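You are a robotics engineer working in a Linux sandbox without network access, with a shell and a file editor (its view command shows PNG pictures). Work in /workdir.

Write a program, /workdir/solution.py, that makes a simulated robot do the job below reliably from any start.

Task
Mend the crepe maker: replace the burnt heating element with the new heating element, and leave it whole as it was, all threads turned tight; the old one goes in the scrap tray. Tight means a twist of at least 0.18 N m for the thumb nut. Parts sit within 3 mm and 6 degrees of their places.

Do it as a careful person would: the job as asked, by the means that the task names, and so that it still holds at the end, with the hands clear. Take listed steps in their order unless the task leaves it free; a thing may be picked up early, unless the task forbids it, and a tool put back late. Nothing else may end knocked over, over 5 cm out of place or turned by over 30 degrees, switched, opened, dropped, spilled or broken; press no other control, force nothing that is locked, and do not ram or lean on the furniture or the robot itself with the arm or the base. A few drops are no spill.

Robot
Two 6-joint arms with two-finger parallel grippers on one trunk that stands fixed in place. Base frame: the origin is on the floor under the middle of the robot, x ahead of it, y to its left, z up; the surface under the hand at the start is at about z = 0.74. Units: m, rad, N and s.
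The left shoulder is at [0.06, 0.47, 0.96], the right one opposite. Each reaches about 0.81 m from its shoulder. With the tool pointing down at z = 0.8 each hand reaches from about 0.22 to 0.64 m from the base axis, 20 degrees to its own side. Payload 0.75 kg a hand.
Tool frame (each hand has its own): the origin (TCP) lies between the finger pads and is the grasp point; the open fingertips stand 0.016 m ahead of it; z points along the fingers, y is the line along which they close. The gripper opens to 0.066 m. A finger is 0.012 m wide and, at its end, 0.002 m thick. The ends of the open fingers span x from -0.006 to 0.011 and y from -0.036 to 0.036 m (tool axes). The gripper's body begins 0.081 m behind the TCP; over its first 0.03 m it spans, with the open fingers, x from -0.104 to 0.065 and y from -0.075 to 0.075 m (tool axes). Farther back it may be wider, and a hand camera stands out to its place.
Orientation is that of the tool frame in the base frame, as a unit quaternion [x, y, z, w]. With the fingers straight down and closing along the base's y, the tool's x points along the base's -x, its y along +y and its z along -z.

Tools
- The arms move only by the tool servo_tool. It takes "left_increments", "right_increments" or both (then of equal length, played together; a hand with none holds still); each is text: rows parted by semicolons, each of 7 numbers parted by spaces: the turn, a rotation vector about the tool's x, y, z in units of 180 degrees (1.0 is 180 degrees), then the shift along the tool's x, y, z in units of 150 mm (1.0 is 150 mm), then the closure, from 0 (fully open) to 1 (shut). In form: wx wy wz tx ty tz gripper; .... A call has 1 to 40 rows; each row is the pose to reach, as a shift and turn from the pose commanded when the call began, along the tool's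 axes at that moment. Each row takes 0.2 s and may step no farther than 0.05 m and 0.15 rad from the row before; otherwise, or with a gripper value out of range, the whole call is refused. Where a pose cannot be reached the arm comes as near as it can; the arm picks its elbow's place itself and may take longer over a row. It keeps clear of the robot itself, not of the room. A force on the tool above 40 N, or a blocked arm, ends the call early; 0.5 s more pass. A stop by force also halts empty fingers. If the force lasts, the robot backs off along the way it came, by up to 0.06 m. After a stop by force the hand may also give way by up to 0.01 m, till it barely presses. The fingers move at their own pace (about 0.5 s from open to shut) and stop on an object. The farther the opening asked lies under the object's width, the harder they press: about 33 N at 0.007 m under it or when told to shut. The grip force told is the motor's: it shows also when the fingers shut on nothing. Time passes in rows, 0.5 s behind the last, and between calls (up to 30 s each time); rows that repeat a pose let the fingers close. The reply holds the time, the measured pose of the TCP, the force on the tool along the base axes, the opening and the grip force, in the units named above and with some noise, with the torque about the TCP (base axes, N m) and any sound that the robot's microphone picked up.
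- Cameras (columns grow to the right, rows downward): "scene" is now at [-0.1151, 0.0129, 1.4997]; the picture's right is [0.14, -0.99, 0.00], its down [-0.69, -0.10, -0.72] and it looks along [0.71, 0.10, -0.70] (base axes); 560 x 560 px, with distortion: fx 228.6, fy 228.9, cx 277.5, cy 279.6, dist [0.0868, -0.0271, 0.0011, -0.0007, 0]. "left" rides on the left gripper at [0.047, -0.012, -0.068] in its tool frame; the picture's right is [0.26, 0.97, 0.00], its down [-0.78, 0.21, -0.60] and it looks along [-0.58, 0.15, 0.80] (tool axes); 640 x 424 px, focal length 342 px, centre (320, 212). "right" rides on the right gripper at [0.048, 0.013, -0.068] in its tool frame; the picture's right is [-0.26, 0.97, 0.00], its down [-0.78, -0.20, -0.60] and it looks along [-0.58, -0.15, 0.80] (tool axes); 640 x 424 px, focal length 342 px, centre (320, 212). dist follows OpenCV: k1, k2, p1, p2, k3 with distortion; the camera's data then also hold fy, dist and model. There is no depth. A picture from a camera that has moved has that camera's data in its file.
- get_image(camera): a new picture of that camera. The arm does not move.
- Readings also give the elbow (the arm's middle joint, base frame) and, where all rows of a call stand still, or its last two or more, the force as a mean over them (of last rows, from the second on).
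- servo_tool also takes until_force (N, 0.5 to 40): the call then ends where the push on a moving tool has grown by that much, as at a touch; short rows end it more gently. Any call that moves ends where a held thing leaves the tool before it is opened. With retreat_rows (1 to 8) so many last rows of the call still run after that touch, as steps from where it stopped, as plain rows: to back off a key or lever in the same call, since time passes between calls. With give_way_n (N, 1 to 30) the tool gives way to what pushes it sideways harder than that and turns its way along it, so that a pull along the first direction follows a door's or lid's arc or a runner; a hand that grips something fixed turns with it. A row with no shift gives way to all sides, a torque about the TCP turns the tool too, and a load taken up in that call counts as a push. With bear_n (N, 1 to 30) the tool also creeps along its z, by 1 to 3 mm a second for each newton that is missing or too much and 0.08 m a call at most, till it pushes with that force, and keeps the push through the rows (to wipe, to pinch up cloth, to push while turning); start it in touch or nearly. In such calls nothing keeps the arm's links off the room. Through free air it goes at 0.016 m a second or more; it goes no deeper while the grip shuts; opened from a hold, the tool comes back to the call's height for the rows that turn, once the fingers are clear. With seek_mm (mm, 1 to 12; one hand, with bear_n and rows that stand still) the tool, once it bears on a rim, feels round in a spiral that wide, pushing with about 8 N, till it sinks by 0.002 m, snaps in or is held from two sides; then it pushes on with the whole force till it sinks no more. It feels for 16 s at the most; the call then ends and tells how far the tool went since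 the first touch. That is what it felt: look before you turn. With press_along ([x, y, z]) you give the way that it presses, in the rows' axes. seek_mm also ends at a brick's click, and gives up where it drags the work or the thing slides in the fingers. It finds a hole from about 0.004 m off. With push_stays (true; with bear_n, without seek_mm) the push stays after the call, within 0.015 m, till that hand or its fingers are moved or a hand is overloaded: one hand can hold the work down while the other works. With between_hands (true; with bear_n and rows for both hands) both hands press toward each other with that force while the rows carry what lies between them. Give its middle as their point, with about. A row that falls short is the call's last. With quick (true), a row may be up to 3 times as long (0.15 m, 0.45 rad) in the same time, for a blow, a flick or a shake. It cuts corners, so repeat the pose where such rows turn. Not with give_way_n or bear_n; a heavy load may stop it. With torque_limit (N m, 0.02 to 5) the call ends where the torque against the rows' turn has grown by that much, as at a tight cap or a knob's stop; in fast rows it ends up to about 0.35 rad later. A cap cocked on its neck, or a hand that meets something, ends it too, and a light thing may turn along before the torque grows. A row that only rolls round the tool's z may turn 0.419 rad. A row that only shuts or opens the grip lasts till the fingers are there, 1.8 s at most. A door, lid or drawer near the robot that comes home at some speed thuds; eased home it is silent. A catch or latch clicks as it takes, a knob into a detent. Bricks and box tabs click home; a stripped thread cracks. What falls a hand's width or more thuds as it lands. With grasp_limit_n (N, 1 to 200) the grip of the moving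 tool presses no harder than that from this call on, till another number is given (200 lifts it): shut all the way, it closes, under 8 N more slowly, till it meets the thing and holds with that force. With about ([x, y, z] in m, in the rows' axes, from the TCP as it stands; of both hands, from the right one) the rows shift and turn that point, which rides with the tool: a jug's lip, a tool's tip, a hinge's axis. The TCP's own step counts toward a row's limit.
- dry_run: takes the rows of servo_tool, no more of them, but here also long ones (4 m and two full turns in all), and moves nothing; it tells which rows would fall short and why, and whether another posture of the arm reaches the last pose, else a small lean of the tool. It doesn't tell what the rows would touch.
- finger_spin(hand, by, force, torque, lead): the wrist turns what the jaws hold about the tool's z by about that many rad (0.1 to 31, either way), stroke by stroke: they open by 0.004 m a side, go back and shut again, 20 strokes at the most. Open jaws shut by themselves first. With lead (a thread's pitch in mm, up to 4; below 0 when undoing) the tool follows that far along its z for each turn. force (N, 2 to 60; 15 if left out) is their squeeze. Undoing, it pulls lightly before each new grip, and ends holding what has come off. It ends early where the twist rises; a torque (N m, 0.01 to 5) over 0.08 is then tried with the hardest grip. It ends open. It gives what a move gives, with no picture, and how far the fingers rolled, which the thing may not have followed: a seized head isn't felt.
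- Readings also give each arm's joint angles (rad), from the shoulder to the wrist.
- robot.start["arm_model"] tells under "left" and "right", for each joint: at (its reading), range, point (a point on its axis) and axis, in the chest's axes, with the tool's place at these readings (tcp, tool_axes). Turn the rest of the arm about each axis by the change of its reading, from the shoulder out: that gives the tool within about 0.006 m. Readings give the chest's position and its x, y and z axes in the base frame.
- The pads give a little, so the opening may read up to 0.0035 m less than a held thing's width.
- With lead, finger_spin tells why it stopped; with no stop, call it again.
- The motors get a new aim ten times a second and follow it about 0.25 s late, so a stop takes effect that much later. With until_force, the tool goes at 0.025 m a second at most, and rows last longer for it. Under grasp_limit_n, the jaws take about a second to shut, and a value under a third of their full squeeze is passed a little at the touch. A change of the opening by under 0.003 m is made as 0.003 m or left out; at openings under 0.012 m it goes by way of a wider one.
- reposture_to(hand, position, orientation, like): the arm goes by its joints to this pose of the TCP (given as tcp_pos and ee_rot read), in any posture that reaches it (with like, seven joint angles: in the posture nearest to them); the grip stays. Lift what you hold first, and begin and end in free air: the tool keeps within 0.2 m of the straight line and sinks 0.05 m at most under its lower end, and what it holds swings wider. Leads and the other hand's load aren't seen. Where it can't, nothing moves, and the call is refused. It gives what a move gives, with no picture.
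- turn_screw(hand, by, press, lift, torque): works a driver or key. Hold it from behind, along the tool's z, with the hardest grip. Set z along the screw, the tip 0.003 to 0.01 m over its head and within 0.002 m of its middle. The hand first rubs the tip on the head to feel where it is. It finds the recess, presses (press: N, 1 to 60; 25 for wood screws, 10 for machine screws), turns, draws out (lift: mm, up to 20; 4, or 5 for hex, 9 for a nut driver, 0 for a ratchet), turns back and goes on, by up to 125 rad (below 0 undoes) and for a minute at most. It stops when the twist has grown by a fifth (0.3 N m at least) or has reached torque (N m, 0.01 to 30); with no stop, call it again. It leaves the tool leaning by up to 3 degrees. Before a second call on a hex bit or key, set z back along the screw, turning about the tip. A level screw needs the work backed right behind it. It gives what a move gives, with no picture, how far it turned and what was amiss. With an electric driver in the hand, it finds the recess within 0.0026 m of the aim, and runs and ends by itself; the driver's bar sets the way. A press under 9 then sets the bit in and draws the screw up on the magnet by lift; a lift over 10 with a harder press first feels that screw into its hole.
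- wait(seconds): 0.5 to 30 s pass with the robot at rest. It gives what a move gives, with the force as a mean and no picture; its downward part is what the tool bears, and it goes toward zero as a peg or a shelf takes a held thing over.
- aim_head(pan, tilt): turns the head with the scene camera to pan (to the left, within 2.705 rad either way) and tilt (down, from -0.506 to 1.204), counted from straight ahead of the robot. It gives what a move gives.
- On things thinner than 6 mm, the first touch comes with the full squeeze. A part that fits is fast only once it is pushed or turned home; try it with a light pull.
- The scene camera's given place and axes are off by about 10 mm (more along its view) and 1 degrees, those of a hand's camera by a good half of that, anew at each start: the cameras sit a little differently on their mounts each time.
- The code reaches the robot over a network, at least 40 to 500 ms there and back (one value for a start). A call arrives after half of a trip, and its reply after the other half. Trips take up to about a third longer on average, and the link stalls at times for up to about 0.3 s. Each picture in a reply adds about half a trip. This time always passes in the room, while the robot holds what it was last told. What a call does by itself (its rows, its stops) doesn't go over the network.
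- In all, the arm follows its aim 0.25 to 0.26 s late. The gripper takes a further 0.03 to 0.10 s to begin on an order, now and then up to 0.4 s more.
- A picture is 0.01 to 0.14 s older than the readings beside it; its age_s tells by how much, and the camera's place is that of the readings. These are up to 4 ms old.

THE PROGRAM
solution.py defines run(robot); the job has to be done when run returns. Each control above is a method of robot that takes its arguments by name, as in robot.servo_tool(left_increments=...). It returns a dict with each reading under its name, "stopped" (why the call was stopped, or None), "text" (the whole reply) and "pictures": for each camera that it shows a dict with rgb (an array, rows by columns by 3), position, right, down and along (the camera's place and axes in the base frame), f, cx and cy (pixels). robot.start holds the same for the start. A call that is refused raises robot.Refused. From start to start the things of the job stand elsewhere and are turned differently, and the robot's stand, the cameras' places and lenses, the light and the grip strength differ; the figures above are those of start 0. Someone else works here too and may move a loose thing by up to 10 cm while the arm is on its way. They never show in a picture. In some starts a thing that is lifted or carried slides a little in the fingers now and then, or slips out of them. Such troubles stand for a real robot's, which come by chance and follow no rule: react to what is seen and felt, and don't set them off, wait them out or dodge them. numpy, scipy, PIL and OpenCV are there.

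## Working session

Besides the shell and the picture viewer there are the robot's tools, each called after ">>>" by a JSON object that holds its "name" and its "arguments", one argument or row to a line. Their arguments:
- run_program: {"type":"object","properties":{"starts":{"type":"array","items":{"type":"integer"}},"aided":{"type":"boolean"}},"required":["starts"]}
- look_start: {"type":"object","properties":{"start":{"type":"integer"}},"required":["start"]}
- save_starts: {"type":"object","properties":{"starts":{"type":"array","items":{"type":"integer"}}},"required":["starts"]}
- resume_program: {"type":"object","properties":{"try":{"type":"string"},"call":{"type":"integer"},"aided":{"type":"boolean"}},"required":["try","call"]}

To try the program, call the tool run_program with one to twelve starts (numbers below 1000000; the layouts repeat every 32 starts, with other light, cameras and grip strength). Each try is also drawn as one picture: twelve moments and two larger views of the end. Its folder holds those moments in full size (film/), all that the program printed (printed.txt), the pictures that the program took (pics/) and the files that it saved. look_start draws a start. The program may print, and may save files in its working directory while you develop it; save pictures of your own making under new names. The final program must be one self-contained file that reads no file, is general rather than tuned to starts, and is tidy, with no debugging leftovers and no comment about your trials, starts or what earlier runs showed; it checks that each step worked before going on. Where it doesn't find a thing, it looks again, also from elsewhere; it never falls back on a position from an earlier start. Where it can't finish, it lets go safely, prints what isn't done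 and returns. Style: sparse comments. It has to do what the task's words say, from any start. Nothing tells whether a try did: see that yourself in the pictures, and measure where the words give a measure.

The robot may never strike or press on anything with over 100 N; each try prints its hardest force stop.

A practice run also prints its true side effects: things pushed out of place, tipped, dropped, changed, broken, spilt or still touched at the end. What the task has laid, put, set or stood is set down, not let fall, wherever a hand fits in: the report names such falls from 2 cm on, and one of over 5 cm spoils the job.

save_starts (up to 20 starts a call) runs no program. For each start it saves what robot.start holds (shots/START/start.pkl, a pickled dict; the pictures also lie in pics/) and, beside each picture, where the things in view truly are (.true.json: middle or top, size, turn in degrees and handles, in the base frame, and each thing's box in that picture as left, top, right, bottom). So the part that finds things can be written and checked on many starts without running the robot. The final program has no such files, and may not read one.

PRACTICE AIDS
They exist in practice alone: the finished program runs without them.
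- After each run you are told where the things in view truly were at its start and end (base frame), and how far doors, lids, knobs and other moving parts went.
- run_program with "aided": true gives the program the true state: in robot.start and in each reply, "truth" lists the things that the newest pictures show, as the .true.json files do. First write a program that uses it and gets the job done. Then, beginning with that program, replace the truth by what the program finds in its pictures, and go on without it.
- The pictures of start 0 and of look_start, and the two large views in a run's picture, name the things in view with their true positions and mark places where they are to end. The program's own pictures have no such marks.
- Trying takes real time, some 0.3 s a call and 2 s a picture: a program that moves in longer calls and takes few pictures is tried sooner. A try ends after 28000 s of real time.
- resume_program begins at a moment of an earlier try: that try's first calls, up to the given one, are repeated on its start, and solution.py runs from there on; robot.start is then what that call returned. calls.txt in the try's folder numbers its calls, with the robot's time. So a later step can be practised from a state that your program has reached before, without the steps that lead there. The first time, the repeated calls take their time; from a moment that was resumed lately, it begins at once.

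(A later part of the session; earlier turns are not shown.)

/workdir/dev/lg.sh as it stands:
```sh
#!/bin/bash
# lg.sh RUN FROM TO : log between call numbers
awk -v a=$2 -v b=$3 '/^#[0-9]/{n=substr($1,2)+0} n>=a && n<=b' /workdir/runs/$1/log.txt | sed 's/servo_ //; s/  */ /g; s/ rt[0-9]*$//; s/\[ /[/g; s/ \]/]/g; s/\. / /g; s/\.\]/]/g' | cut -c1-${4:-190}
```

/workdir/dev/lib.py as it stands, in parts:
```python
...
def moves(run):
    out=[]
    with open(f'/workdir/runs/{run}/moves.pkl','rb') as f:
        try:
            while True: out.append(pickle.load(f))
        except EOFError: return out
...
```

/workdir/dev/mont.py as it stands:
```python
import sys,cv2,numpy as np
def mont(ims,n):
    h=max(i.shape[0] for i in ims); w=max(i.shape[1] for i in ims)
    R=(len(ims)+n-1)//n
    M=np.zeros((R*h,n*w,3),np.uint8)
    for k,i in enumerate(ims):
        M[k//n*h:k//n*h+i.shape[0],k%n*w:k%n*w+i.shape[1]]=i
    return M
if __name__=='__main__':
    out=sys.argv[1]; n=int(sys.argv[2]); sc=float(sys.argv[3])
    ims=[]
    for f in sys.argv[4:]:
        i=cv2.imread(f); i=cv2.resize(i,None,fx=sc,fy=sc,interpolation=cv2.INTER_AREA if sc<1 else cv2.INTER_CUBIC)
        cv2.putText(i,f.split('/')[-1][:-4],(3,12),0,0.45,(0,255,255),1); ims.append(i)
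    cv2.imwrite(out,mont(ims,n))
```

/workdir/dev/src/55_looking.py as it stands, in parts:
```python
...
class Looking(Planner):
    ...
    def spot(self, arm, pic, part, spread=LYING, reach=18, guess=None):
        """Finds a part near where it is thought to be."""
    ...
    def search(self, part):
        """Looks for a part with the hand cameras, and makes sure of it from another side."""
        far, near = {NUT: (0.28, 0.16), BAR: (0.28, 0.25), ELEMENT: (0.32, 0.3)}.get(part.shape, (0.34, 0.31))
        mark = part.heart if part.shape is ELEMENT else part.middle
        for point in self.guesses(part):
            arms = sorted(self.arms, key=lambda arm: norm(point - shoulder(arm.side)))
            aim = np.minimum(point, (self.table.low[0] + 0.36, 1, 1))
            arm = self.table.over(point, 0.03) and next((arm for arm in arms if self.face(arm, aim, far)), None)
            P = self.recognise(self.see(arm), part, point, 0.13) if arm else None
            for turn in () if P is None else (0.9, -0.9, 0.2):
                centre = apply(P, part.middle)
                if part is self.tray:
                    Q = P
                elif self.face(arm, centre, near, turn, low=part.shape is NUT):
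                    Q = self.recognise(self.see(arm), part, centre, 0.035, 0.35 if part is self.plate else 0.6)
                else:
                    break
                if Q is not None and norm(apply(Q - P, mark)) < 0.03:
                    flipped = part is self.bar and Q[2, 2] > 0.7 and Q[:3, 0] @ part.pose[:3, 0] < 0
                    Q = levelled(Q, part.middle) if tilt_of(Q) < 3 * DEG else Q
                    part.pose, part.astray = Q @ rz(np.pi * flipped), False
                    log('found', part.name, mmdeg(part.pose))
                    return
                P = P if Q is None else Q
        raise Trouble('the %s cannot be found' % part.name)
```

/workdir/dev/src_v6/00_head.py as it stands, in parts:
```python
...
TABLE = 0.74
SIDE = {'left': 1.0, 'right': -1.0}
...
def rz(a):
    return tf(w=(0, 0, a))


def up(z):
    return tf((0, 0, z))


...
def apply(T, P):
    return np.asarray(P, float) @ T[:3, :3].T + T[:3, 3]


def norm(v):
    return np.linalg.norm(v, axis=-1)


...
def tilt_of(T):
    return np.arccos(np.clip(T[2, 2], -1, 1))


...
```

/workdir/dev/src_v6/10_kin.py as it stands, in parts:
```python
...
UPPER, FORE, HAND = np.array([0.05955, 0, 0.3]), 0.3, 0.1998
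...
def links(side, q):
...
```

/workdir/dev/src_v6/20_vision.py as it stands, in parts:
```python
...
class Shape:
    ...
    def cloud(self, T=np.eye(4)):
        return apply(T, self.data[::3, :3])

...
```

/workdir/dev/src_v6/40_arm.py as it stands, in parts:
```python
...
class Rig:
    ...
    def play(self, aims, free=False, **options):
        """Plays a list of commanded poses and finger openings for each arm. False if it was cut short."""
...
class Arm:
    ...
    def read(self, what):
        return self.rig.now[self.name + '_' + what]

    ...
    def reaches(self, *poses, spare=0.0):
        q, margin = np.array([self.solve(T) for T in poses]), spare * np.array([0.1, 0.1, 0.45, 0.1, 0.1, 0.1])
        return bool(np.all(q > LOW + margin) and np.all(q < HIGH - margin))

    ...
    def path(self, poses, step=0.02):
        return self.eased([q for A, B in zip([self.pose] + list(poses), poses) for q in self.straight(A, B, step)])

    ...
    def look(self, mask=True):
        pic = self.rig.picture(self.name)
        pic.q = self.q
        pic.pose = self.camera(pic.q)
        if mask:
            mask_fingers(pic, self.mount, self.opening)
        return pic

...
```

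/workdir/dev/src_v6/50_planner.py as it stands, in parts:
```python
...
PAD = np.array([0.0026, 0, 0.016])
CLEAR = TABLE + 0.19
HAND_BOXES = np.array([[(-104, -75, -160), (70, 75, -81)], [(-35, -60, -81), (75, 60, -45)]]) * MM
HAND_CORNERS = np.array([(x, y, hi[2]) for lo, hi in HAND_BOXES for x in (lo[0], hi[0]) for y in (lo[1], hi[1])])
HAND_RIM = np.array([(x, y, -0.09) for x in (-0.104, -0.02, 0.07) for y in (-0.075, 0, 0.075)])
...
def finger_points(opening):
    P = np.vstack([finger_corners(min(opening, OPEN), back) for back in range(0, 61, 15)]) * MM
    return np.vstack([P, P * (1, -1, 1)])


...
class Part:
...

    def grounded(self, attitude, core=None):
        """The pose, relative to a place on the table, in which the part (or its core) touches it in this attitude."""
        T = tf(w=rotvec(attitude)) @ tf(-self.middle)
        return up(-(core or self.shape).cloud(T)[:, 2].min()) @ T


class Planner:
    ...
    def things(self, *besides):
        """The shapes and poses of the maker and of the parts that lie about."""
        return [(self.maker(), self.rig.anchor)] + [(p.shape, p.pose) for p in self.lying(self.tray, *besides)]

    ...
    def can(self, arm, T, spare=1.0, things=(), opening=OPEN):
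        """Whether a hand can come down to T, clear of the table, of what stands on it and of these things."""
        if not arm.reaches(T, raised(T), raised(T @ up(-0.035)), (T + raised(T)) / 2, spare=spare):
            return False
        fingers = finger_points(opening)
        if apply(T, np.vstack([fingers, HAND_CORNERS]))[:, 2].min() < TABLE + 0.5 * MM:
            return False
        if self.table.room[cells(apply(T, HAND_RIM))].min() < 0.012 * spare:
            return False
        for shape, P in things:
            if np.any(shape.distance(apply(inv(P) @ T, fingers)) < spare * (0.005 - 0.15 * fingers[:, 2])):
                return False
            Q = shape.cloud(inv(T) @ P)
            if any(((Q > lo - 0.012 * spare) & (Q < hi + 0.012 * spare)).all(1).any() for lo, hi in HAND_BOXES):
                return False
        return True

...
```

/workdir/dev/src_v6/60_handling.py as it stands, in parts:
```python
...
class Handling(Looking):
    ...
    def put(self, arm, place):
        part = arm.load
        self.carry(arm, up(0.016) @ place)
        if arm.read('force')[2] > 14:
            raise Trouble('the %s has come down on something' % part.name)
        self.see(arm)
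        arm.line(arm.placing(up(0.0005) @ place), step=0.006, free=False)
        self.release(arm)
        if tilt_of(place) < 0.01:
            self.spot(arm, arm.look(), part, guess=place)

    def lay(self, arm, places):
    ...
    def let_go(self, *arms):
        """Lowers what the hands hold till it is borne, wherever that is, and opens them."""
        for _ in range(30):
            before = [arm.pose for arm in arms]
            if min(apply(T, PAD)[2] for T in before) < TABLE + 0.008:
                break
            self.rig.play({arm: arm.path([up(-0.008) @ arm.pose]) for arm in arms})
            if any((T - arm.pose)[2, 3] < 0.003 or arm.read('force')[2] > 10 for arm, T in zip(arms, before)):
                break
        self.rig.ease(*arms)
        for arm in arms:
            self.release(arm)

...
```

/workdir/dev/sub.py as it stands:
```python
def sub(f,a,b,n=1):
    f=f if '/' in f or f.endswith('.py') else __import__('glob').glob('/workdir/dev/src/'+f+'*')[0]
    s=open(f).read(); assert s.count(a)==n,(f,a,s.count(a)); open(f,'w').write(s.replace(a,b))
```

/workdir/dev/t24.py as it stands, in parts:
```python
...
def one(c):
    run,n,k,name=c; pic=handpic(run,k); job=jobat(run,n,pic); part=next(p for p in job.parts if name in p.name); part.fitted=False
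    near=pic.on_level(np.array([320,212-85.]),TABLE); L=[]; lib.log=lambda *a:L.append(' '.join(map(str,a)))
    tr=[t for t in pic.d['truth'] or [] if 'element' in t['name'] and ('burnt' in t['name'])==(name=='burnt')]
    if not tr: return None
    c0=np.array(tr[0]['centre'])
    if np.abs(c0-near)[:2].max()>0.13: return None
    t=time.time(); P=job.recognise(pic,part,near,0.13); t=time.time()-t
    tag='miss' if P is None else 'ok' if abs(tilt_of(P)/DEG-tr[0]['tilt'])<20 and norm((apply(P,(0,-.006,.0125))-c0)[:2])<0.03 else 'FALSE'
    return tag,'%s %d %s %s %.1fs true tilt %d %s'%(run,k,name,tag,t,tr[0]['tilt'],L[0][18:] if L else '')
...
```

```bash
cd /workdir/dev; pkill -f t24.py; python3 - <<'E'
s=open('t24.py').read()
s=s.replace("    if np.abs(c0-near)[:2].max()>0.13: return None\n","    if np.abs(c0-near)[:2].max()>0.13 or (tr[0]['tilt']<90 and k%3): return None\n")
open('t24.py','w').write(s)
E
(OMP_NUM_THREADS=1 nohup python3 t24.py > /tmp/t24.txt 2>&1 &) ; ./lg.sh 018_start118 44 112 170 | grep -v '^maker\|^load' | head -120
```

```text
#44 pic 12 left
slide [365.8 243.2 739.9 -0 0 -98.7] [370 235 740 -0 -0 -97]
#45 81.3 left=20 L[203.7 697.5 983.9] F[3.4, 3.2, 1.0] T[-0.08, 0.0, 0.01] op 66.0/0
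#46 pic 13 scene
table: maker 0.89 315 [-14.6 14.6 16 1.1 0.3 0.2]
table [0.225 -0.605] [1.095 0.79] []
parks {'plate': [310.0, -200.0, -90.0], 'new element': [430.0, 505.0, 90.0], 'burnt element': [310.0, 625.0, 90.0], 'clamp bar': [580.0, 445.0, 90.0], 'left thumb nut': [
#47 90.7 right=39 R[278 17.5 989] F[-3.2, -7.5, -1.6] T[-0.01, -0.09, 0.06] op 66.0/0
#48 pic 14 right
#49 95.0 right=10 R[351.7 73.2 933.7] F[-7.6, -10.1, -2.0] T[-0.08, 0.03, -0.09] op 66.0/0
#50 pic 15 right
STATE 2 call 50 rt 349
#51 99.7 right=11 R[290.8 -173.6 977.2] F[4.2, 5.7, 0.5] T[0.1, -0.01, 0.06] op 66.0/0
#52 pic 16 right
seek new element 0.86 425 shown 1.00 gap -2.5 [328 -144 740] tilt 2
#53 109.9 right=9 R[318.2 -180.8 954.8] F[-0.6, 0.6, 2.1] T[-0.05, 0.12, -0.12] op 66.0/0
#54 pic 17 right
seek new element 1.00 516 shown 1.00 gap 0.6 [329 -146 744] tilt 0
found new element [328.9 -145.6 739.7 0 0 169.9]
parks {'plate': [310.0, -200.0, -90.0], 'new element': [430.0, 505.0, 90.0], 'burnt element': [310.0, 625.0, 90.0], 'clamp bar': [580.0, 445.0, 90.0], 'left thumb nut': [
#55 119.9 right=25 R[202.3 -696.2 983] F[2.4, -3.5, 0.6] T[-0.05, -0.01, 0.04] op 66.0/0
#56 128.7 left=40 L[343.3 -40.5 914.3] F[-3.9, 10.7, -1.0] T[0.07, 0.08, -0.01] op 44.0/0
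#57 130.9 left=8 L[316 -60.4 783.2] F[0.1, 1.1, 1.6] T[0.09, 0.01, 0.02] op 44.0/0
#58 pic 18 left
spot new element 0.25 103 [-1 -15.4 12.1 -0.7 1.6 7.9]
** !! lay the new element ready: the new element is not where it was (call 58)
#59 132.9 left=2 right=2 L[318.1 -58.6 782.7] F[-2.9, 8.8, 1.0] T[-0.09, -0.05, 0.02] op 44.0/0 R[200.5 -695 982.4] F[-2.6, 2.8, -0.8] T[-0.09, -0.11, 0.04] op 66.0/0
#60 135.7 left=11 L[307.4 -54 926.3] F[1.9, -5.3, -1.5] T[-0.01, -0.01, 0.09] op 44.0/0
#61 144.5 left=40 L[213.6 699.5 981.2] F[3.7, 4.7, 0.6] T[0.06, 0.03, 0.07] op 44.0/0
#62 145.9 left=3 L[196.8 698.6 980.6] F[2.0, 2.5, 0.6] T[0.1, -0.03, 0.01] op 44.0/0
#63 151.5 right=25 R[284.3 -168.7 966.2] F[-3.5, -4.4, -1.0] T[-0.02, 0.06, 0.09] op 66.0/0
#64 pic 19 right
seek new element 0.89 400 shown 0.81 gap -1.4 [314 -227 741] tilt 1
#65 161.1 right=8 R[302.5 -262.2 956.5] F[4.8, 4.9, 0.4] T[-0.01, 0.08, -0.15] op 66.0/0
#66 pic 20 right
seek new element 0.89 481 shown 1.00 gap 0.9 [316 -226 745] tilt 1
found new element [316.2 -225.6 740.7 0 0 170.3]
parks {'plate': [310.0, -200.0, -90.0], 'new element': [430.0, 505.0, 90.0], 'burnt element': [310.0, 625.0, 90.0], 'clamp bar': [580.0, 445.0, 90.0], 'left thumb nut': [
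#67 170.4 right=23 R[200.1 -697.1 983.8] F[3.3, -5.3, 0.6] T[-0.04, 0.06, 0.07] op 66.0/0
#68 179.2 left=40 L[389.3 -67.8 917.5] F[-7.2, 8.1, 0.3] T[0.09, 0.07, 0.02] op 58.0/0
#69 181.7 left=9 L[335.6 -107.9 774.7] F[-2.6, 2.8, 2.8] T[0.09, 0.06, -0.03] op 58.0/0
#70 pic 21 left
spot new element 0.93 506 [1.7 2.1 0.8 0.1 0.1 -0.9]
#71 183.2 left=2 L[337.3 -117.4 790] F[-0.7, 0.9, -4.4] T[-0.02, -0.2, -0.08] op 58.0/0
#72 pic 22 left
spot new element 0.92 519 [0.2 0.1 0 0.1 0 -0.1]
#73 184.6 left=1 L[339 -120.6 793.8] F[0.2, 1.9, -3.3] T[0.01, -0.01, -0.08] op 58.0/0
#74 pic 23 left
spot new element 0.96 584 [-0.6 0.7 -0.6 0.1 -0.1 0.4]
#75 187.2 left=7 L[333.4 -148.5 771.8] F[-5.8, 12.5, 3.3] T[-0.08, -0.07, 0.01] op 58.0/0
#76 188.0 left=1 L[328.7 -147.4 766.8] F[1.6, -1.8, 2.4] T[0.01, -0.03, 0.09] op 58.0/0
#77 188.8 left=1 L[328 -144.8 760.7] F[-5.2, 9.6, 2.9] T[-0.06, -0.05, 0.01] op 58.0/0
#78 190.3 left=1 L[329 -144.3 759.5] F[-4.0, 7.4, 2.7] T[0.02, -0.01, -0.02] op 39.6/34
#79 191.6 left=3 L[328.7 -141.8 776.7] F[8.2, -12.9, -6.7] T[-0.03, -0.1, -0.03] op 39.6/33
#80 pic 24 left
#81 198.5 left=31 L[268.3 -68.6 808.1] F[0.4, 0.7, 0.8] T[0.14, 0.07, 0.08] op 39.6/33 left hand out of reach, approached as far as the arm can: row 29 (row 29: the arm w
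** !! lay the new element ready: a move was cut short (out of reach) (call 81)
#82 199.5 left=2 right=2 L[268.3 -68.6 807.9] F[1.0, 1.2, 2.0] T[0.16, 0.09, 0.04] op 39.6/34 R[199.4 -696.5 982.9] F[-1.3, 0.2, 0.4] T[0.07, 0.03, 0.04] op 66.0/0
#83 200.8 left=3 L[266.6 -66.5 824.1] F[0.1, -2.3, -5.8] T[0.03, 0.1, 0.05] op 39.6/33
#84 pic 25 left
#85 202.2 left=1 L[266.8 -69.6 824.3] F[-1.4, 8.1, -0.5] T[0.0, 0.02, 0.02] op 39.6/33
#86 203.4 left=2 L[266.6 -69.4 823.6] F[1.5, -8.6, -4.9] T[0.12, 0.08, 0.03] op 39.6/33
#87 204.4 left=1 L[266.8 -69.2 823.5] F[1.2, -3.0, -2.2] T[0.02, 0.02, -0.12] op 57.6/0
#88 205.8 left=4 L[247.4 -57.6 852.8] F[1.6, -8.7, -2.9] T[-0.04, 0.04, -0.08] op 57.6/0
#89 214.6 left=40 L[285.2 678.1 969.6] F[5.3, 3.6, 0.6] T[0.06, -0.05, 0.06] op 57.6/0
#90 216.8 left=8 L[197.5 696.5 974] F[3.0, 2.2, 0.6] T[0.08, -0.02, 0.05] op 57.6/0
#91 223.1 right=28 R[302.4 -137.9 962.4] F[-2.3, -4.4, -0.1] T[-0.06, 0.11, 0.08] op 66.0/0
#92 pic 26 right
seek new element 0.84 420 shown 0.94 gap -6.4 [340 -112 737] tilt 3
#93 234.3 right=9 R[333.9 -148.9 952.3] F[5.0, 6.9, -0.5] T[-0.06, 0.08, -0.08] op 66.0/0
#94 pic 27 right
seek new element 0.96 534 shown 1.00 gap 0.3 [343 -114 744] tilt 0
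found new element [342.6 -114.2 739.6 -0 -0 -119]
parks {'plate': [310.0, -200.0, -90.0], 'new element': [400.0, 520.0, 90.0], 'burnt element': [595.0, 460.0, -90.0], 'clamp bar': [280.0, 565.0, -90.0], 'left thumb nut':
#95 245.6 right=27 R[199.2 -695.4 981.1] F[3.7, -3.5, 1.1] T[0.06, 0.1, 0.05] op 66.0/0
#96 254.4 left=40 L[281.9 -63.2 906.8] F[-6.0, 13.3, -1.2] T[-0.03, -0.08, 0.11] op 43.6/0
#97 256.4 left=7 L[281.5 -59.9 786.6] F[0.3, -1.3, 3.8] T[0.1, -0.01, 0.08] op 43.6/0
#98 pic 28 left
spot new element 0.86 499 [1.4 -1 0.3 -0.7 0.6 0.1]
#99 258.1 left=2 L[280.9 -68.5 798.1] F[1.3, 0.5, -4.1] T[-0.08, -0.16, -0.12] op 43.6/0
#100 pic 29 left
spot new element 0.91 486 [-1 0 -0.5 0.1 0.9 0.5]
#101 260.1 left=4 L[280.2 -76.7 772] F[-4.7, 11.6, 1.2] T[0.05, -0.03, -0.03] op 43.6/0
#102 260.9 left=1 L[275.3 -77.7 767.3] F[-4.0, 11.8, 1.3] T[-0.09, -0.02, -0.08] op 43.6/0
#103 262.0 left=1 L[275.1 -77.8 767] F[-3.0, 8.8, 1.8] T[0.02, 0.01, -0.06] op 25.8/33
#104 263.4 left=3 L[273.4 -74.6 787.2] F[0.3, -0.9, -5.6] T[-0.02, 0.01, -0.03] op 25.8/32
#105 pic 30 left
#106 272.6 left=40 L[476.5 514.4 780.7] F[0.5, 1.1, 0.3] T[-0.01, 0.01, -0.05] op 25.8/33
#107 273.6 left=1 L[476.4 513.8 776.8] F[1.3, 0.7, 1.0] T[-0.02, 0.04, 0.0] op 25.8/33
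#108 pic 31 left
#109 275.6 left=4 L[475 516.6 766.3] F[-1.8, -0.7, 9.8] T[-0.24, 0.22, -0.04] op 25.8/33
#110 276.6 left=1 L[474.3 517.7 763.3] F[2.1, 0.5, 2.3] T[0.01, 0.12, -0.04] op 43.8/0
#111 278.0 left=4 L[471.6 509.1 790.3] F[-0.8, -0.1, -4.2] T[0.06, -0.12, 0.03] op 43.8/0
#112 pic 32 left
spot new element 0.92 427 [-3.4 0.4 1.3 0.2 0 -0]
STATE 3 call 112 rt 859
parks {'plate': [310.0, -200.0, -90.0], 'burnt element': [535.0, 625.0, -90.0], 'clamp bar': [280.0, 550.0, -90.0], 'left thumb nut': [385.0, 505.0, -90.0], 'right thumb 
```

```bash
cd /workdir/dev; grep -h '^#81 ' ../runs/018_start118/log.txt | cut -c1-900; cat ../runs/018_start118/printed.txt | head -20; grep -l "out of reach, appr" ../runs/01[678]*/log.txt; grep -h "out of reach, appr" ../runs/01[678]*/log.txt | cut -c1-420; ls ../runs/018_start118 | grep -v '^v\|^state'
```

```text
#81 198.5 servo_ left=31 L[268.3 -68.6 808.1] F[0.4, 0.7, 0.8] T[0.14, 0.07, 0.08] op 39.6/33  left hand out of reach, approached as far as the arm can: row 29 (row 29: the arm would meet the robot's body; short by 0.011 m and 0.0 rad) rt617
!! lay the new element ready: the new element is not where it was (call 58)
!! lay the new element ready: a move was cut short (out of reach) (call 81)
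there is no place within reach for the new element
!! FLIPPED False 265
!! FLIPPED True 292
!! RIGHTED 345
!! FUMBLE plate right 0
!! put the plate back: the plate has slipped out of the fingers (call 502)
end 780 1571.2 6810
../runs/018_start118/log.txt
#81 198.5 servo_ left=31 L[268.3 -68.6 808.1] F[0.4, 0.7, 0.8] T[0.14, 0.07, 0.08] op 39.6/33  left hand out of reach, approached as far as the arm can: row 29 (row 29: the arm would meet the robot's body; short by 0.011 m and 0.0 rad) rt617
calls.txt
film
film.png
log.txt
moves.pkl
pics
printed.txt
solution.py
```

```bash
cd /workdir/dev; ./lg.sh 018_start127 240 275 170 | grep -v '^maker\|^load' | head -70; ./lg.sh 018_start124 270 300 170 | grep -v '^maker\|^load' | head -60
```

```text
#240 531.9 left=1 L[505.2 635.3 766] F[-7.2, -2.6, 10.3] T[-0.33, -0.02, -0.19] op 48.9/1
#241 533.4 left=1 L[506.4 634.6 766.4] F[-3.9, -2.6, 7.3] T[-0.24, 0.05, 0.08] op 39.6/30
#242 535.0 left=5 L[504 636.5 789.9] F[5.0, 4.1, -8.2] T[0.01, -0.12, -0.11] op 39.6/30
#243 pic 79 left
#244 540.5 left=22 L[693 618.7 781.4] F[2.2, 0.2, 1.2] T[-0.09, 0.06, -0.01] op 39.6/30
#245 pic 80 left
#246 542.2 left=3 L[690.3 626.4 767.1] F[-4.6, -2.8, 3.2] T[-0.01, 0.02, 0.0] op 39.6/30
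#247 543.1 left=1 L[690.7 627.1 767.6] F[-4.1, -1.2, 2.4] T[-0.12, 0.07, 0.01] op 57.6/0
#248 544.5 left=4 L[669 629.6 791] F[10.6, 3.0, -3.6] T[-0.06, 0.09, 0.0] op 57.6/0
#249 pic 81 left
spot burnt element 0.99 490 [2.1 3.5 -1.3 -0.6 0.3 -0.8]
** !! REYAWED
parks {'burnt element': [430.0, 640.0, 90.0]}
#250 551.9 left=25 L[682.3 608.8 809] F[2.5, 1.0, 2.5] T[-0.03, 0.08, -0.03] op 35.7/0
#251 pic 82 left
spot burnt element 0.98 531 [0.8 -0.1 0.4 -0.2 -0.1 0.4]
#252 554.3 left=7 L[696.6 626.3 776.9] F[-15.0, -3.9, 10.5] T[-0.05, -0.27, -0.01] op 35.7/0
#253 555.1 left=1 L[697.9 626.7 776.6] F[2.0, -1.4, 15.8] T[-0.08, -0.25, -0.03] op 35.7/0
** !! righting: the fingers have come down on something (call 253)
#254 556.1 left=2 right=2 L[698 626.6 776.7] F[0.9, -0.5, 10.9] T[-0.02, -0.1, -0.1] op 35.7/0 R[199.3 -695.4 988] F[0.3, -0.4, 0.0] T[0.0, 0.0, 0.0] op 65.7/0
#255 559.0 left=11 L[683.8 613.8 901.3] F[-2.4, -1.1, -3.7] T[0.05, -0.1, 0.05] op 35.7/0
#256 562.4 left=14 L[558.6 598.5 948.9] F[13.3, 3.2, 0.8] T[0.08, -0.03, 0.08] op 65.7/0
#257 pic 83 left
seek burnt element 0.99 509 shown 1.00 gap 0.3 [622 629 744] tilt 0
#258 572.6 left=9 L[595 533 939.7] F[12.9, 2.0, 1.2] T[-0.08, 0.09, -0.04] op 65.7/0
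#259 pic 84 left
seek burnt element 0.98 506 shown 0.97 gap 0.8 [622 628 744] tilt 0
found burnt element [621.7 628 740.1 0 0 87.9]
parks {'burnt element': [430.0, 640.0, 90.0]}
#260 580.1 left=12 L[680.1 610.5 806] F[-0.4, -0.2, 1.7] T[-0.03, 0.06, -0.01] op 35.7/0
#261 pic 85 left
spot burnt element 0.96 522 [-0.4 -0.3 0.6 -0.3 -0 -0.2]
#262 582.4 left=6 L[694 619.3 764] F[-15.5, -2.8, 3.9] T[0.0, 0.03, 0.09] op 35.7/0
#263 583.1 left=1 L[693.7 619.3 763.8] F[11.1, 0.9, -1.7] T[-0.01, 0.03, 0.06] op 35.4/0
#264 583.9 left=1 L[693.7 619.3 763.7] F[13.8, 0.1, -1.1] T[0.0, 0.06, 0.09] op 35.7/0
#265 584.9 left=1 L[692.6 623.7 763.6] F[16.3, 1.7, -0.7] T[-0.07, 0.53, 0.09] op 30.0/30
#266 586.1 left=3 L[688.8 623.1 783.9] F[13.8, 2.1, -3.2] T[0.04, 0.12, -0.05] op 27.3/31
#267 pic 86 left
#268 591.5 left=22 L[670.6 565.5 788.8] F[0.7, 0.2, 1.1] T[-0.09, 0.12, 0.06] op 25.8/30
#269 pic 87 left
#270 593.7 left=6 L[674.1 559.2 768.6] F[-13.7, -1.8, 1.5] T[-0.04, -0.01, -0.05] op 25.8/30
#271 594.5 left=1 L[674.4 559.3 768.8] F[-10.2, -1.3, 1.8] T[-0.03, 0.08, 0.01] op 43.8/0
#272 595.9 left=4 L[664.9 553.6 794.9] F[14.5, 2.1, -3.5] T[0.01, -0.06, -0.05] op 43.8/0
#273 pic 88 left
spot burnt element 0.92 501 [1.9 0.4 -0.7 0.1 0.3 -0.5]
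parks {'burnt element': [430.0, 640.0, 90.0]}
#274 599.6 left=13 L[664.3 550.7 813.8] F[1.3, 1.0, 2.3] T[0.0, 0.12, -0.07] op 43.8/0
#275 pic 89 left
spot burnt element 0.88 491 [0 -0.1 -0.2 -0 0 0.1]
#270 602.4 left=3 L[418.5 716.9 792.7] F[-0.6, 0.1, -6.4] T[0.09, -0.09, -0.1] op 25.9/33
#271 pic 89 left
#272 608.4 left=24 L[324.9 593.5 785.1] F[-0.4, 0.6, 1.4] T[0.0, 0.07, -0.07] op 25.9/33
#273 pic 90 left
#274 610.2 left=3 L[322.9 597.5 769.1] F[-3.3, -2.4, 1.3] T[0.05, 0.12, 0.03] op 25.9/33
#275 611.7 left=1 L[322.9 597 769] F[0.3, -0.6, -0.2] T[0.07, -0.05, 0.01] op 43.9/0
#276 613.1 left=4 L[322.8 597.1 804.5] F[0.7, -0.2, -4.0] T[0.08, -0.04, 0.05] op 43.9/0
#277 pic 91 left
spot burnt element 0.93 449 [-3.4 -3.3 0.8 0.2 0.7 0.7]
** !! RIGHTED 277
#278 619.3 left=25 L[563.9 508.3 807.5] F[0.5, 0.0, 3.0] T[-0.05, 0.07, 0.1] op 40.0/0
#279 pic 92 left
spot new element 0.26 132 [10.1 -5.5 -8.9 -2.1 -9.9 0.1]
** !! plug the new element in: the new element is not where it was (call 279)
#280 621.0 left=2 right=2 L[562.4 507.8 806.9] F[-6.1, -0.7, 0.6] T[0.0, 0.07, -0.09] op 40.0/0 R[197.4 -699.8 988.4] F[0.3, -2.0, 2.9] T[0.04, 0.1, 0.08] op 65.9/0
#281 623.5 left=9 L[562 508.4 924.1] F[0.4, -0.2, -4.5] T[0.01, -0.07, 0.09] op 40.0/0
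#282 626.7 left=13 L[447.9 478 980.2] F[7.2, 0.0, 0.5] T[0.08, -0.1, 0.05] op 65.9/0
#283 pic 93 left
seek new element 0.97 438 shown 0.92 gap 1.5 [502 465 745] tilt 0
#284 637.0 left=9 L[490.9 424.4 968] F[-7.1, 0.2, -0.4] T[0.04, 0.07, -0.13] op 65.9/0
#285 pic 94 left
seek new element 0.91 493 shown 0.99 gap 1.1 [502 464 745] tilt 0
found new element [501.8 464.1 740.5 0 0 89.6]
#286 644.9 left=15 L[576.3 466.7 810.4] F[0.7, -0.3, 2.8] T[-0.04, 0.07, -0.05] op 40.0/0
#287 pic 95 left
spot new element 0.94 446 [1 0.4 0.3 0 0.2 -0.1]
#288 646.9 left=4 L[577.4 465.5 768.6] F[1.3, 0.2, 2.7] T[0.02, 0.08, 0.07] op 40.0/0
#289 647.8 left=1 L[576.2 465.6 766.2] F[0.8, -0.5, 3.1] T[-0.06, 0.05, 0.1] op 40.0/0
#290 648.6 left=1 L[573.4 466.1 763] F[9.5, -1.0, -3.7] T[-0.02, 0.0, -0.02] op 40.0/0
#291 649.7 left=1 L[572.6 466.8 763.1] F[2.3, 0.0, 0.3] T[-0.04, -0.16, -0.09] op 25.9/33
#292 650.9 left=3 L[574.5 467.9 786.8] F[0.5, -0.6, -5.6] T[-0.02, -0.16, 0.02] op 25.9/33
#293 pic 96 left
#294 658.3 left=31 L[337.6 260 870.4] F[1.8, 0.6, 0.8] T[0.04, 0.16, -0.09] op 25.9/33
#295 pic 97 left
#296 660.5 left=5 L[334.8 256.1 846.5] F[-4.7, 3.1, 0.0] T[0.08, 0.12, 0.06] op 25.9/34
#297 pic 98 left
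aim [array([-1.9, 1.4, -8])] [array([0 , 17.1, 0 , -14.4, -16.3, 8.6])]
#298 662.2 left=2 L[338.7 256.1 842] F[-3.2, 1.9, -0.6] T[-0.01, 0.09, -0.07] op 25.9/33
#299 pic 99 left
aim [array([-1 , -2.9, -2.9])] [array([0 , 0 , 0 , 0 , 9.3, 0])]
#300 663.6 left=1 L[338.2 257.2 841.5] F[-3.1, 1.7, -0.7] T[-0.03, -0.04, 0.07] op 25.9/33
```

```bash
cd /workdir/dev; cat /tmp/t24.txt; cat > /tmp/a.py <<'E'
from lib import *
rows=[]
for d in sorted(glob.glob('/workdir/runs/01[5678]_*')):
    run=os.path.basename(d)
    if not os.path.exists(d+'/moves.pkl'): continue
    for m in moves(run):
        s=SIDE[m['arm']]
        for q in list(m['cmd'])+[m['q']]:
            if np.isnan(q).any(): continue
            A=links(s,q); w=A[4][:3,3]; p=A[5][:3,3]
            H=apply(A[5],[(x,y,z) for x in (-.104,.07) for y in(-.075,.075) for z in (-.16,-.081)])
            rows.append((norm(w[:2]),norm(H[:,:2]).min(),*w,*p,m['call'],m['ok'],run,m['arm']))
rows.sort(key=lambda r:r[0])
seen=set()
for r in rows:
    if (r[-2],r[8]) in seen: continue
    seen.add((r[-2],r[8])); print(np.round(r[:8],3),r[8:])
    if len(seen)>14: break
m=[m for m in moves('018_start118') if m['call']==81][0]
for q in m['cmd'][20:]+[m['q']]:
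    A=links(1,q); print(np.round(A[2][:3,3],3),np.round(A[4][:3,3],3),np.round(A[5][:3,3],3),np.round(q,2))
E
python3 - < /tmp/a.py
```

```text
152
[ 0.128  0.075  0.127  0.01   1.089  0.236 -0.07   0.941] (90, True, '018_start118', 'left')
[ 0.128  0.074  0.128  0.01   1.007  0.234 -0.067  0.855] (88, True, '018_start118', 'left')
[ 0.149  0.096  0.149 -0.004  0.937  0.251 -0.076  0.782] (81, False, '018_start118', 'left')
[ 0.149  0.1    0.149 -0.004  0.977  0.256 -0.08   0.826] (87, True, '018_start118', 'left')
[ 0.149  0.1    0.149 -0.004  0.978  0.255 -0.08   0.826] (86, True, '018_start118', 'left')
[ 0.15   0.101  0.15  -0.005  0.979  0.256 -0.08   0.827] (85, True, '018_start118', 'left')
[ 0.15   0.1    0.15  -0.004  0.98   0.256 -0.077  0.827] (83, True, '018_start118', 'left')
[ 0.15   0.101  0.15  -0.004  0.962  0.257 -0.079  0.81 ] (82, True, '018_start118', 'left')
[ 0.186  0.144  0.177 -0.055  0.948  0.285 -0.044  0.78 ] (655, True, '018_start123', 'left')
[ 0.196  0.15   0.187 -0.058  0.954  0.293 -0.048  0.785] (657, True, '018_start123', 'left')
[ 0.205  0.178  0.199 -0.049  0.989  0.296 -0.068  0.815] (60, True, '018_start118', 'left')
[ 0.207  0.179  0.201 -0.05   1.116  0.299 -0.067  0.943] (62, True, '018_start118', 'left')
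[ 0.21   0.164  0.201 -0.061  0.954  0.307 -0.054  0.785] (659, True, '018_start123', 'left')
[ 0.216  0.171  0.208 -0.059  1.148  0.312 -0.05   0.978] (665, True, '018_start123', 'left')
[ 0.217  0.19   0.211 -0.053  0.976  0.308 -0.077  0.803] (57, True, '018_start118', 'left')
[0.107 0.261 1.178] [ 0.171 -0.023  1.106] [ 0.264 -0.093  0.943] [ 1.35  0.58  1.23 -0.5   0.89  1.02]
[0.102 0.267 1.185] [ 0.159 -0.014  1.098] [ 0.26  -0.086  0.94 ] [ 1.37  0.55  1.32 -0.59  0.85  1.11]
[0.097 0.273 1.191] [ 0.149 -0.004  1.089] [ 0.256 -0.078  0.937] [ 1.39  0.52  1.4  -0.69  0.8   1.21]
[0.099 0.262 1.181] [ 0.149 -0.006  1.054] [ 0.255 -0.078  0.901] [ 1.39  0.57  1.44 -0.73  0.75  1.27]
[0.101 0.253 1.172] [ 0.149 -0.005  1.028] [ 0.254 -0.077  0.874] [ 1.39  0.61  1.46 -0.78  0.7   1.33]
[0.102 0.245 1.162] [ 0.149 -0.005  1.002] [ 0.253 -0.077  0.848] [ 1.39  0.65  1.48 -0.83  0.65  1.39]
[0.104 0.235 1.151] [ 0.149 -0.005  0.976] [ 0.253 -0.077  0.822] [ 1.39  0.7   1.49 -0.88  0.61  1.46]
[0.106 0.226 1.138] [ 0.149 -0.004  0.951] [ 0.252 -0.077  0.795] [ 1.39  0.75  1.49 -0.94  0.58  1.53]
[0.107 0.221 1.131] [ 0.149 -0.004  0.937] [ 0.251 -0.076  0.782] [ 1.39  0.78  1.49 -0.97  0.56  1.57]
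[0.107 0.218 1.127] [ 0.149 -0.007  0.932] [ 0.252 -0.081  0.778] [ 1.39  0.8   1.48 -0.99  0.55  1.59]
[0.108 0.216 1.124] [ 0.149 -0.006  0.928] [ 0.252 -0.081  0.773] [ 1.39  0.81  1.48 -1.    0.55  1.6 ]
[0.106 0.23  1.144] [ 0.15  -0.004  0.962] [ 0.257 -0.079  0.81 ] [ 1.38  0.73  1.49 -0.95  0.59  1.55]
```

```bash
cd /workdir/dev; cat ../runs/018_start108/printed.txt; ./lg.sh 018_start108 605 690 150 | grep -v '^maker\|^load\|^#.* pic ' | head -110; cat /tmp/t24.txt
```

```text
!! pull the burnt element out: the burnt element has slipped out of the fingers (call 221)
!! FLIPPED False 238
!! FLIPPED True 268
!! RIGHTED 310
!! lay the burnt element in the scrap tray: there is no place within reach for the burnt element (call 624)
!! lay the burnt element in the scrap tray: the burnt element is not where it was (call 641)
!! lay the burnt element in the scrap tray: the burnt element has slipped out of the fingers (call 658)
end 760 1495.3 6260
#605 1133.1 left=1 L[407 44.2 877.3] F[-1.4, 1.0, 1.0] T[-0.05, 0.24, 0.29] op 26.4/33
#606 1134.1 left=1 L[407.2 44.3 877.3] F[-1.0, 1.6, 0.5] T[-0.04, 0.23, 0.29] op 26.4/33
#607 1134.9 left=1 L[407.4 44.2 877.3] F[-1.3, 1.0, -0.2] T[0.01, 0.17, 0.36] op 26.4/34
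#608 1135.7 left=1 L[407.6 44.5 877.2] F[-1.8, 2.1, -0.9] T[0.07, 0.14, 0.36] op 26.4/33
#609 1136.7 left=2 L[407.9 44 877.2] F[-0.1, 0.2, -0.4] T[-0.05, 0.01, -0.08] op 40.4/0
spot right thumb nut 0.91 144 [0.3 -0.1 0.1 -0 -0.5 0]
risen 1.4
** tight right thumb nut 8 0.36 0.08 1.4
#611 1138.6 left=4 L[406.9 45.2 904.5] F[1.1, -0.9, -3.4] T[-0.08, -0.05, -0.09] op 40.4/0
STATE 15 call 611 rt 4942
#612 1147.2 left=40 L[203.2 696.2 980] F[4.5, 4.7, 1.0] T[-0.11, -0.03, 0.12] op 40.4/0
#613 1148.2 left=2 L[193.7 695.4 979.6] F[4.6, 4.2, 1.6] T[-0.11, 0.01, 0.04] op 40.4/0
#614 1153.1 right=21 R[519.4 -374.1 980.4] F[-8.5, -2.5, -2.7] T[0.08, -0.08, 0.12] op 65.8/0
seek scrap tray 0.98 235 shown 0.68 gap -9.4 [604 -370 742] tilt 0
found scrap tray [604.3 -370.5 731.5 0 0 89.7]
** in tray [0.8477 0.1019 0.0144]
#616 1160.4 right=21 R[200.5 -698.5 986] F[3.6, -4.4, 1.6] T[0.06, 0.09, -0.09] op 65.8/0
#617 1166.8 left=29 L[583.4 337.7 806.1] F[2.0, -0.8, 1.7] T[0.08, 0.11, 0.06] op 40.4/0
spot burnt element 0.78 371 [-3.2 -1.1 -2.3 -1.7 0.3 0.1]
#619 1168.8 left=4 L[583.6 336.7 769.4] F[1.9, -0.2, 2.2] T[0.09, 0.06, 0.04] op 40.4/0
#620 1169.7 left=1 L[581.5 329.4 771.1] F[-11.0, 2.2, 2.3] T[-0.04, -0.12, -0.03] op 40.4/0
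#621 1170.5 left=1 L[584.4 333.3 770.8] F[3.2, -0.6, 2.1] T[0.06, 0.06, 0.04] op 40.4/0
#622 1171.5 left=1 L[584.8 333.7 770.6] F[3.0, -0.3, 3.7] T[0.14, 0.14, -0.07] op 25.8/33
#623 1172.7 left=3 L[582.7 335 791.2] F[-0.1, -0.7, -6.4] T[-0.14, -0.07, -0.06] op 25.6/33
** !! lay the burnt element in the scrap tray: there is no place within reach for the burnt element (call 624)
#625 1174.2 left=2 right=2 L[585.3 335.3 791.9] F[8.7, -1.6, -4.5] T[-0.12, 0.07, 0.0] op 25.6/34 R[200 -698.4 985.3] F[0.6, -3.9, 1.6] T[0.11, -0.04,
#626 1175.4 left=3 L[585.5 337.4 821.9] F[0.1, 0.0, -6.1] T[-0.11, -0.05, -0.06] op 25.6/33
#628 1180.6 left=20 L[469.2 447.4 791.5] F[0.9, -0.2, 1.6] T[0.04, 0.06, 0.01] op 25.6/33
#630 1182.5 left=4 L[465 443.8 769.2] F[-1.4, 1.8, 4.5] T[-0.01, 0.13, -0.08] op 25.6/33
#631 1183.5 left=1 L[464.5 443.7 767.9] F[-1.0, 0.7, 1.7] T[0.02, 0.05, -0.11] op 43.6/0
#632 1184.9 left=4 L[463.3 443.1 800.4] F[-0.8, 0.0, -4.1] T[0.01, -0.07, 0.06] op 43.6/0
spot burnt element 0.79 383 [0.7 -2.6 -7.5 -7.7 -0.1 -0.1]
#634 1190.2 left=21 L[200.6 699.1 987.6] F[4.0, 4.4, 2.2] T[0.06, -0.05, 0.11] op 43.6/0
#635 1195.1 right=21 R[519 -368.7 976.8] F[-9.0, -2.6, -1.3] T[0.02, 0.14, 0.09] op 65.8/0
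seek scrap tray 0.93 283 shown 0.86 gap -12.0 [608 -370 741] tilt 1
found scrap tray [607.5 -370.2 730 0 0 89.9]
** in tray [0.9625 0.224 0.0143]
#637 1201.8 right=21 R[202.3 -699 984.7] F[3.4, -4.3, 0.4] T[0.06, 0.1, -0.08] op 65.8/0
#638 1206.8 left=22 L[495.3 453.3 793.8] F[2.1, -0.5, 2.5] T[0.0, 0.07, 0.06] op 43.6/0
spot burnt element 0.82 339 [0.2 1.7 9.2 6.8 -0.2 0.1]
#640 1209.1 left=4 L[492.7 448.7 792.4] F[9.9, 0.0, -4.0] T[-0.08, 0.02, -0.05] op 43.6/0
spot burnt element 0.63 319 [-1.2 -0.3 -3 -0.9 0.3 0.5]
** !! lay the burnt element in the scrap tray: the burnt element is not where it was (call 641)
#642 1210.7 left=2 right=2 L[492.6 448.7 792.7] F[-3.7, -0.2, -0.3] T[0.06, -0.14, 0.0] op 43.6/0 R[201.1 -697.7 984.4] F[0.1, -1.2, 1.1] T[0.05, 0.06
#643 1213.3 left=10 L[509.5 448.1 926.4] F[-0.1, -0.7, -4.4] T[0.04, -0.12, -0.03] op 43.6/0
#644 1217.8 left=19 L[199.3 700.3 988.8] F[3.9, 4.1, 0.9] T[-0.03, 0.1, 0.07] op 43.6/0
#645 1222.6 right=21 R[521.6 -366.2 979.9] F[-7.6, -1.6, -1.3] T[0.08, -0.02, 0.1] op 65.8/0
seek scrap tray 0.99 255 shown 0.73 gap -9.8 [606 -371 742] tilt 0
found scrap tray [605.9 -370.9 730.8 0 0 89.8]
#647 1228.7 right=21 R[202.5 -698.8 984.5] F[2.3, -3.6, 0.8] T[-0.06, -0.07, 0.01] op 65.8/0
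#648 1231.9 left=13 L[421.8 493.6 973.4] F[-7.1, -0.1, -2.3] T[0.01, 0.0, -0.09] op 65.6/0
seek burnt element 0.97 524 shown 1.00 gap 1.2 [460 519 753] tilt 173
#650 1241.7 left=8 L[459.4 475.7 970.3] F[-8.0, -0.3, -2.3] T[0.06, 0.1, -0.13] op 65.6/0
seek burnt element 0.98 566 shown 1.00 gap 1.0 [461 519 753] tilt 173
found burnt element [460.9 519.1 757.5 0.2 179.6 -11.5]
#652 1248.8 left=14 L[465.2 450.7 812.3] F[1.6, -0.4, 3.2] T[0.04, 0.08, 0.05] op 40.8/0
spot burnt element 0.96 522 [0.4 1.5 -0.1 0.7 -0 -0.1]
#654 1251.1 left=4 L[462.5 447.2 770.3] F[0.6, -0.1, 2.9] T[0.02, 0.1, 0.0] op 40.8/0
#655 1252.1 left=1 L[462.6 447 769.9] F[1.5, 1.0, 5.7] T[0.03, 0.24, -0.07] op 25.6/33
#656 1253.3 left=3 L[460.5 446.9 796.6] F[-1.1, 0.2, -6.8] T[-0.07, -0.09, -0.02] op 25.6/33
#658 1255.6 left=26 L[461.5 446.7 880.6] F[-1.4, -0.3, -0.4] T[0.04, -0.08, -0.04] op 0.0/21 stopped in row 4 (left hand): the held thing left the too
** !! lay the burnt element in the scrap tray: the burnt element has slipped out of the fingers (call 658)
#659 1256.6 left=2 right=2 L[461.6 446.7 880.6] F[-1.5, -0.6, -0.2] T[0.01, -0.1, 0.0] op 0.0/21 R[199.9 -697.9 984.2] F[-2.2, 1.2, -0.6] T[-0.07, -0.
#660 1258.2 left=5 L[459.9 452.7 926.1] F[0.4, 0.4, -4.2] T[-0.02, -0.11, -0.06] op 0.0/21
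#661 1262.2 left=17 L[200.5 698.9 986.7] F[4.6, 4.9, 0.4] T[0.05, -0.08, 0.09] op 0.0/21
#662 1267.0 right=21 R[520 -369.9 978.2] F[-8.3, -2.0, -1.5] T[-0.07, 0.1, 0.08] op 65.8/0
seek scrap tray 0.99 284 shown 0.81 gap -9.7 [606 -370 742] tilt 0
found scrap tray [605.5 -370.2 730.9 0 0 89.8]
#664 1273.3 right=21 R[202.3 -696 984.8] F[3.0, -4.5, 0.5] T[0.0, -0.02, -0.07] op 65.8/0
#665 1276.5 left=13 L[419.9 494.2 972.1] F[-6.3, -0.3, -1.9] T[-0.04, -0.04, -0.07] op 66.0/0
seek burnt element 0.93 484 shown 0.94 gap 3.8 [459 511 751] tilt 6
#667 1286.5 left=9 L[455.7 467.4 967.5] F[-6.8, 0.5, -1.8] T[0.07, 0.07, -0.13] op 66.0/0
seek burnt element 0.99 578 shown 1.00 gap 0.6 [459 510 753] tilt 173
found burnt element [459.2 511 757.1 -0.1 179.6 -11.4]
#669 1293.6 left=14 L[464 442.6 811.1] F[1.4, 0.0, 3.7] T[0.04, 0.1, 0.03] op 40.8/0
spot burnt element 0.97 521 [0.2 1.5 -0.4 0.6 -0 -0]
#671 1295.9 left=4 L[461.7 439.5 771.3] F[1.5, 0.5, 2.8] T[0.07, 0.08, 0.02] op 40.8/0
#672 1296.9 left=1 L[461.6 439.4 770.7] F[1.5, 1.8, 4.6] T[0.04, 0.23, -0.04] op 25.6/33
#673 1298.1 left=3 L[459.2 439.7 797.2] F[-1.1, 1.0, -5.7] T[-0.1, -0.08, 0.0] op 25.6/33
#675 1304.4 left=26 L[543.7 462.6 789.5] F[-1.4, 0.6, 0.1] T[-0.01, 0.12, -0.04] op 25.6/33
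#677 1306.5 left=4 L[543.3 463 771.1] F[-0.3, 0.9, 3.3] T[-0.36, -0.18, -0.07] op 25.6/32
#678 1308.4 left=1 L[544 462.8 771] F[2.7, -0.4, 0.9] T[0.06, 0.06, -0.01] op 43.6/0
#679 1309.8 left=4 L[544.5 458.9 801.8] F[0.5, -0.8, -4.3] T[0.03, -0.11, 0.02] op 43.6/0
#680 1314.2 left=18 L[537.8 384.3 980.6] F[-9.8, 2.3, -2.8] T[-0.04, 0.01, -0.09] op 65.6/0
seek burnt element 0.99 564 shown 1.00 gap 0.3 [581 400 753] tilt 173
#682 1323.9 left=9 L[569.9 359.2 970.3] F[-13.6, 1.9, -3.5] T[-0.02, -0.02, -0.12] op 65.6/0
seek burnt element 0.99 557 shown 1.00 gap 1.1 [582 399 753] tilt 173
found burnt element [582.6 398.7 757.5 -167 -44.7 3.1]
#684 1333.3 left=23 L[530.1 491.6 802.9] F[2.6, 0.8, 2.4] T[0.0, 0.09, -0.01] op 54.8/0
spot burnt element 0.93 583 [0.2 -1.4 -0.7 -0.2 0.1 0.2]
#686 1335.5 left=4 L[539.9 471.8 765.3] F[-7.4, -1.4, 4.0] T[-0.05, 0.1, -0.03] op 54.8/0
#687 1337.0 left=1 L[540.5 471.7 765.4] F[-6.6, -1.1, 1.7] T[-0.19, -0.17, -0.04] op 39.6/33
#688 1338.2 left=3 L[538.4 471.8 788.9] F[7.8, 2.4, -6.2] T[0.08, -0.06, 0.02] op 39.6/33
#690 1345.7 left=31 L[580.8 354.9 912.7] F[-1.6, 0.7, 0.7] T[0.12, 0.14, -0.1] op 39.6/33
152
```

```bash
cd /workdir/dev; sleep 120; cat /tmp/t24.txt; ps aux | grep t24 | head
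```

```text
152
agent    13514  0.0  0.0   4320  2648 ?        S    13:45   0:00 grep t24
```

```bash
cd /workdir/dev; cat > /tmp/e.py <<'E'
from sub import sub
sub('50','''    def grounded(self, attitude, core=None):''','''    def on_top(self, pose):
        """A pose, raised if it reaches under the table's top."""
        return up(max(0.0, TABLE - self.shape.cloud(pose)[:, 2].min())) @ pose

    def grounded(self, attitude, core=None):''')
sub('55',"part.pose, part.astray = Q @ rz(np.pi * flipped), False","part.pose, part.astray = part.on_top(Q) @ rz(np.pi * flipped), False")
sub('60','''        if tilt_of(place) < 0.01:
            self.spot(arm, arm.look(), part, guess=place)
''','''        if tilt_of(place) < 0.01 and self.spot(arm, arm.look(), part, guess=place):
            part.pose = part.on_top(part.pose)
''')
sub('50','''        fingers = finger_points(opening)
        if apply(T, np.vstack''','''        if norm(apply(T, -HAND * Z)[:2]) < TRUNK:
            return False
        fingers = finger_points(opening)
        if apply(T, np.vstack''')
sub('50',"CLEAR = TABLE + 0.19\n","CLEAR = TABLE + 0.19\nTRUNK = 0.175\n")
sub('50','''"""Whether a hand can come down to T, clear of the table, of what stands on it and of these things."""''','''"""Whether a hand can come down to T, clear of the trunk, the table, what stands on it and these things."""''')
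sub('60','''        for _ in range(30):
            before = [arm.pose for arm in arms]
            if min(apply(T, PAD)[2] for T in before) < TABLE + 0.008:
                break
            self.rig.play({arm: arm.path([up(-0.008) @ arm.pose]) for arm in arms})
            if any((T - arm.pose)[2, 3] < 0.003 or arm.read('force')[2] > 10 for arm, T in zip(arms, before)):
                break
''','''        goals = {arm: arm.pose for arm in arms}
        for _ in range(35):
            if min(apply(arm.pose, PAD)[2] for arm in arms) < TABLE + 0.008:
                break
            goals = {arm: up(-0.007) @ T for arm, T in goals.items()}
            if not all(arm.reaches(T, spare=-0.3) for arm, T in goals.items()):
                break
            self.rig.play({arm: arm.path([T]) for arm, T in goals.items()})
            if any((arm.pose - T)[2, 3] > (0.005 if arm.read('force')[2] > 10 else 0.015) for arm, T in goals.items()):
                break
''')
E
python3 - < /tmp/e.py; sleep 200; cat /tmp/t24.txt
```

```text
152
```

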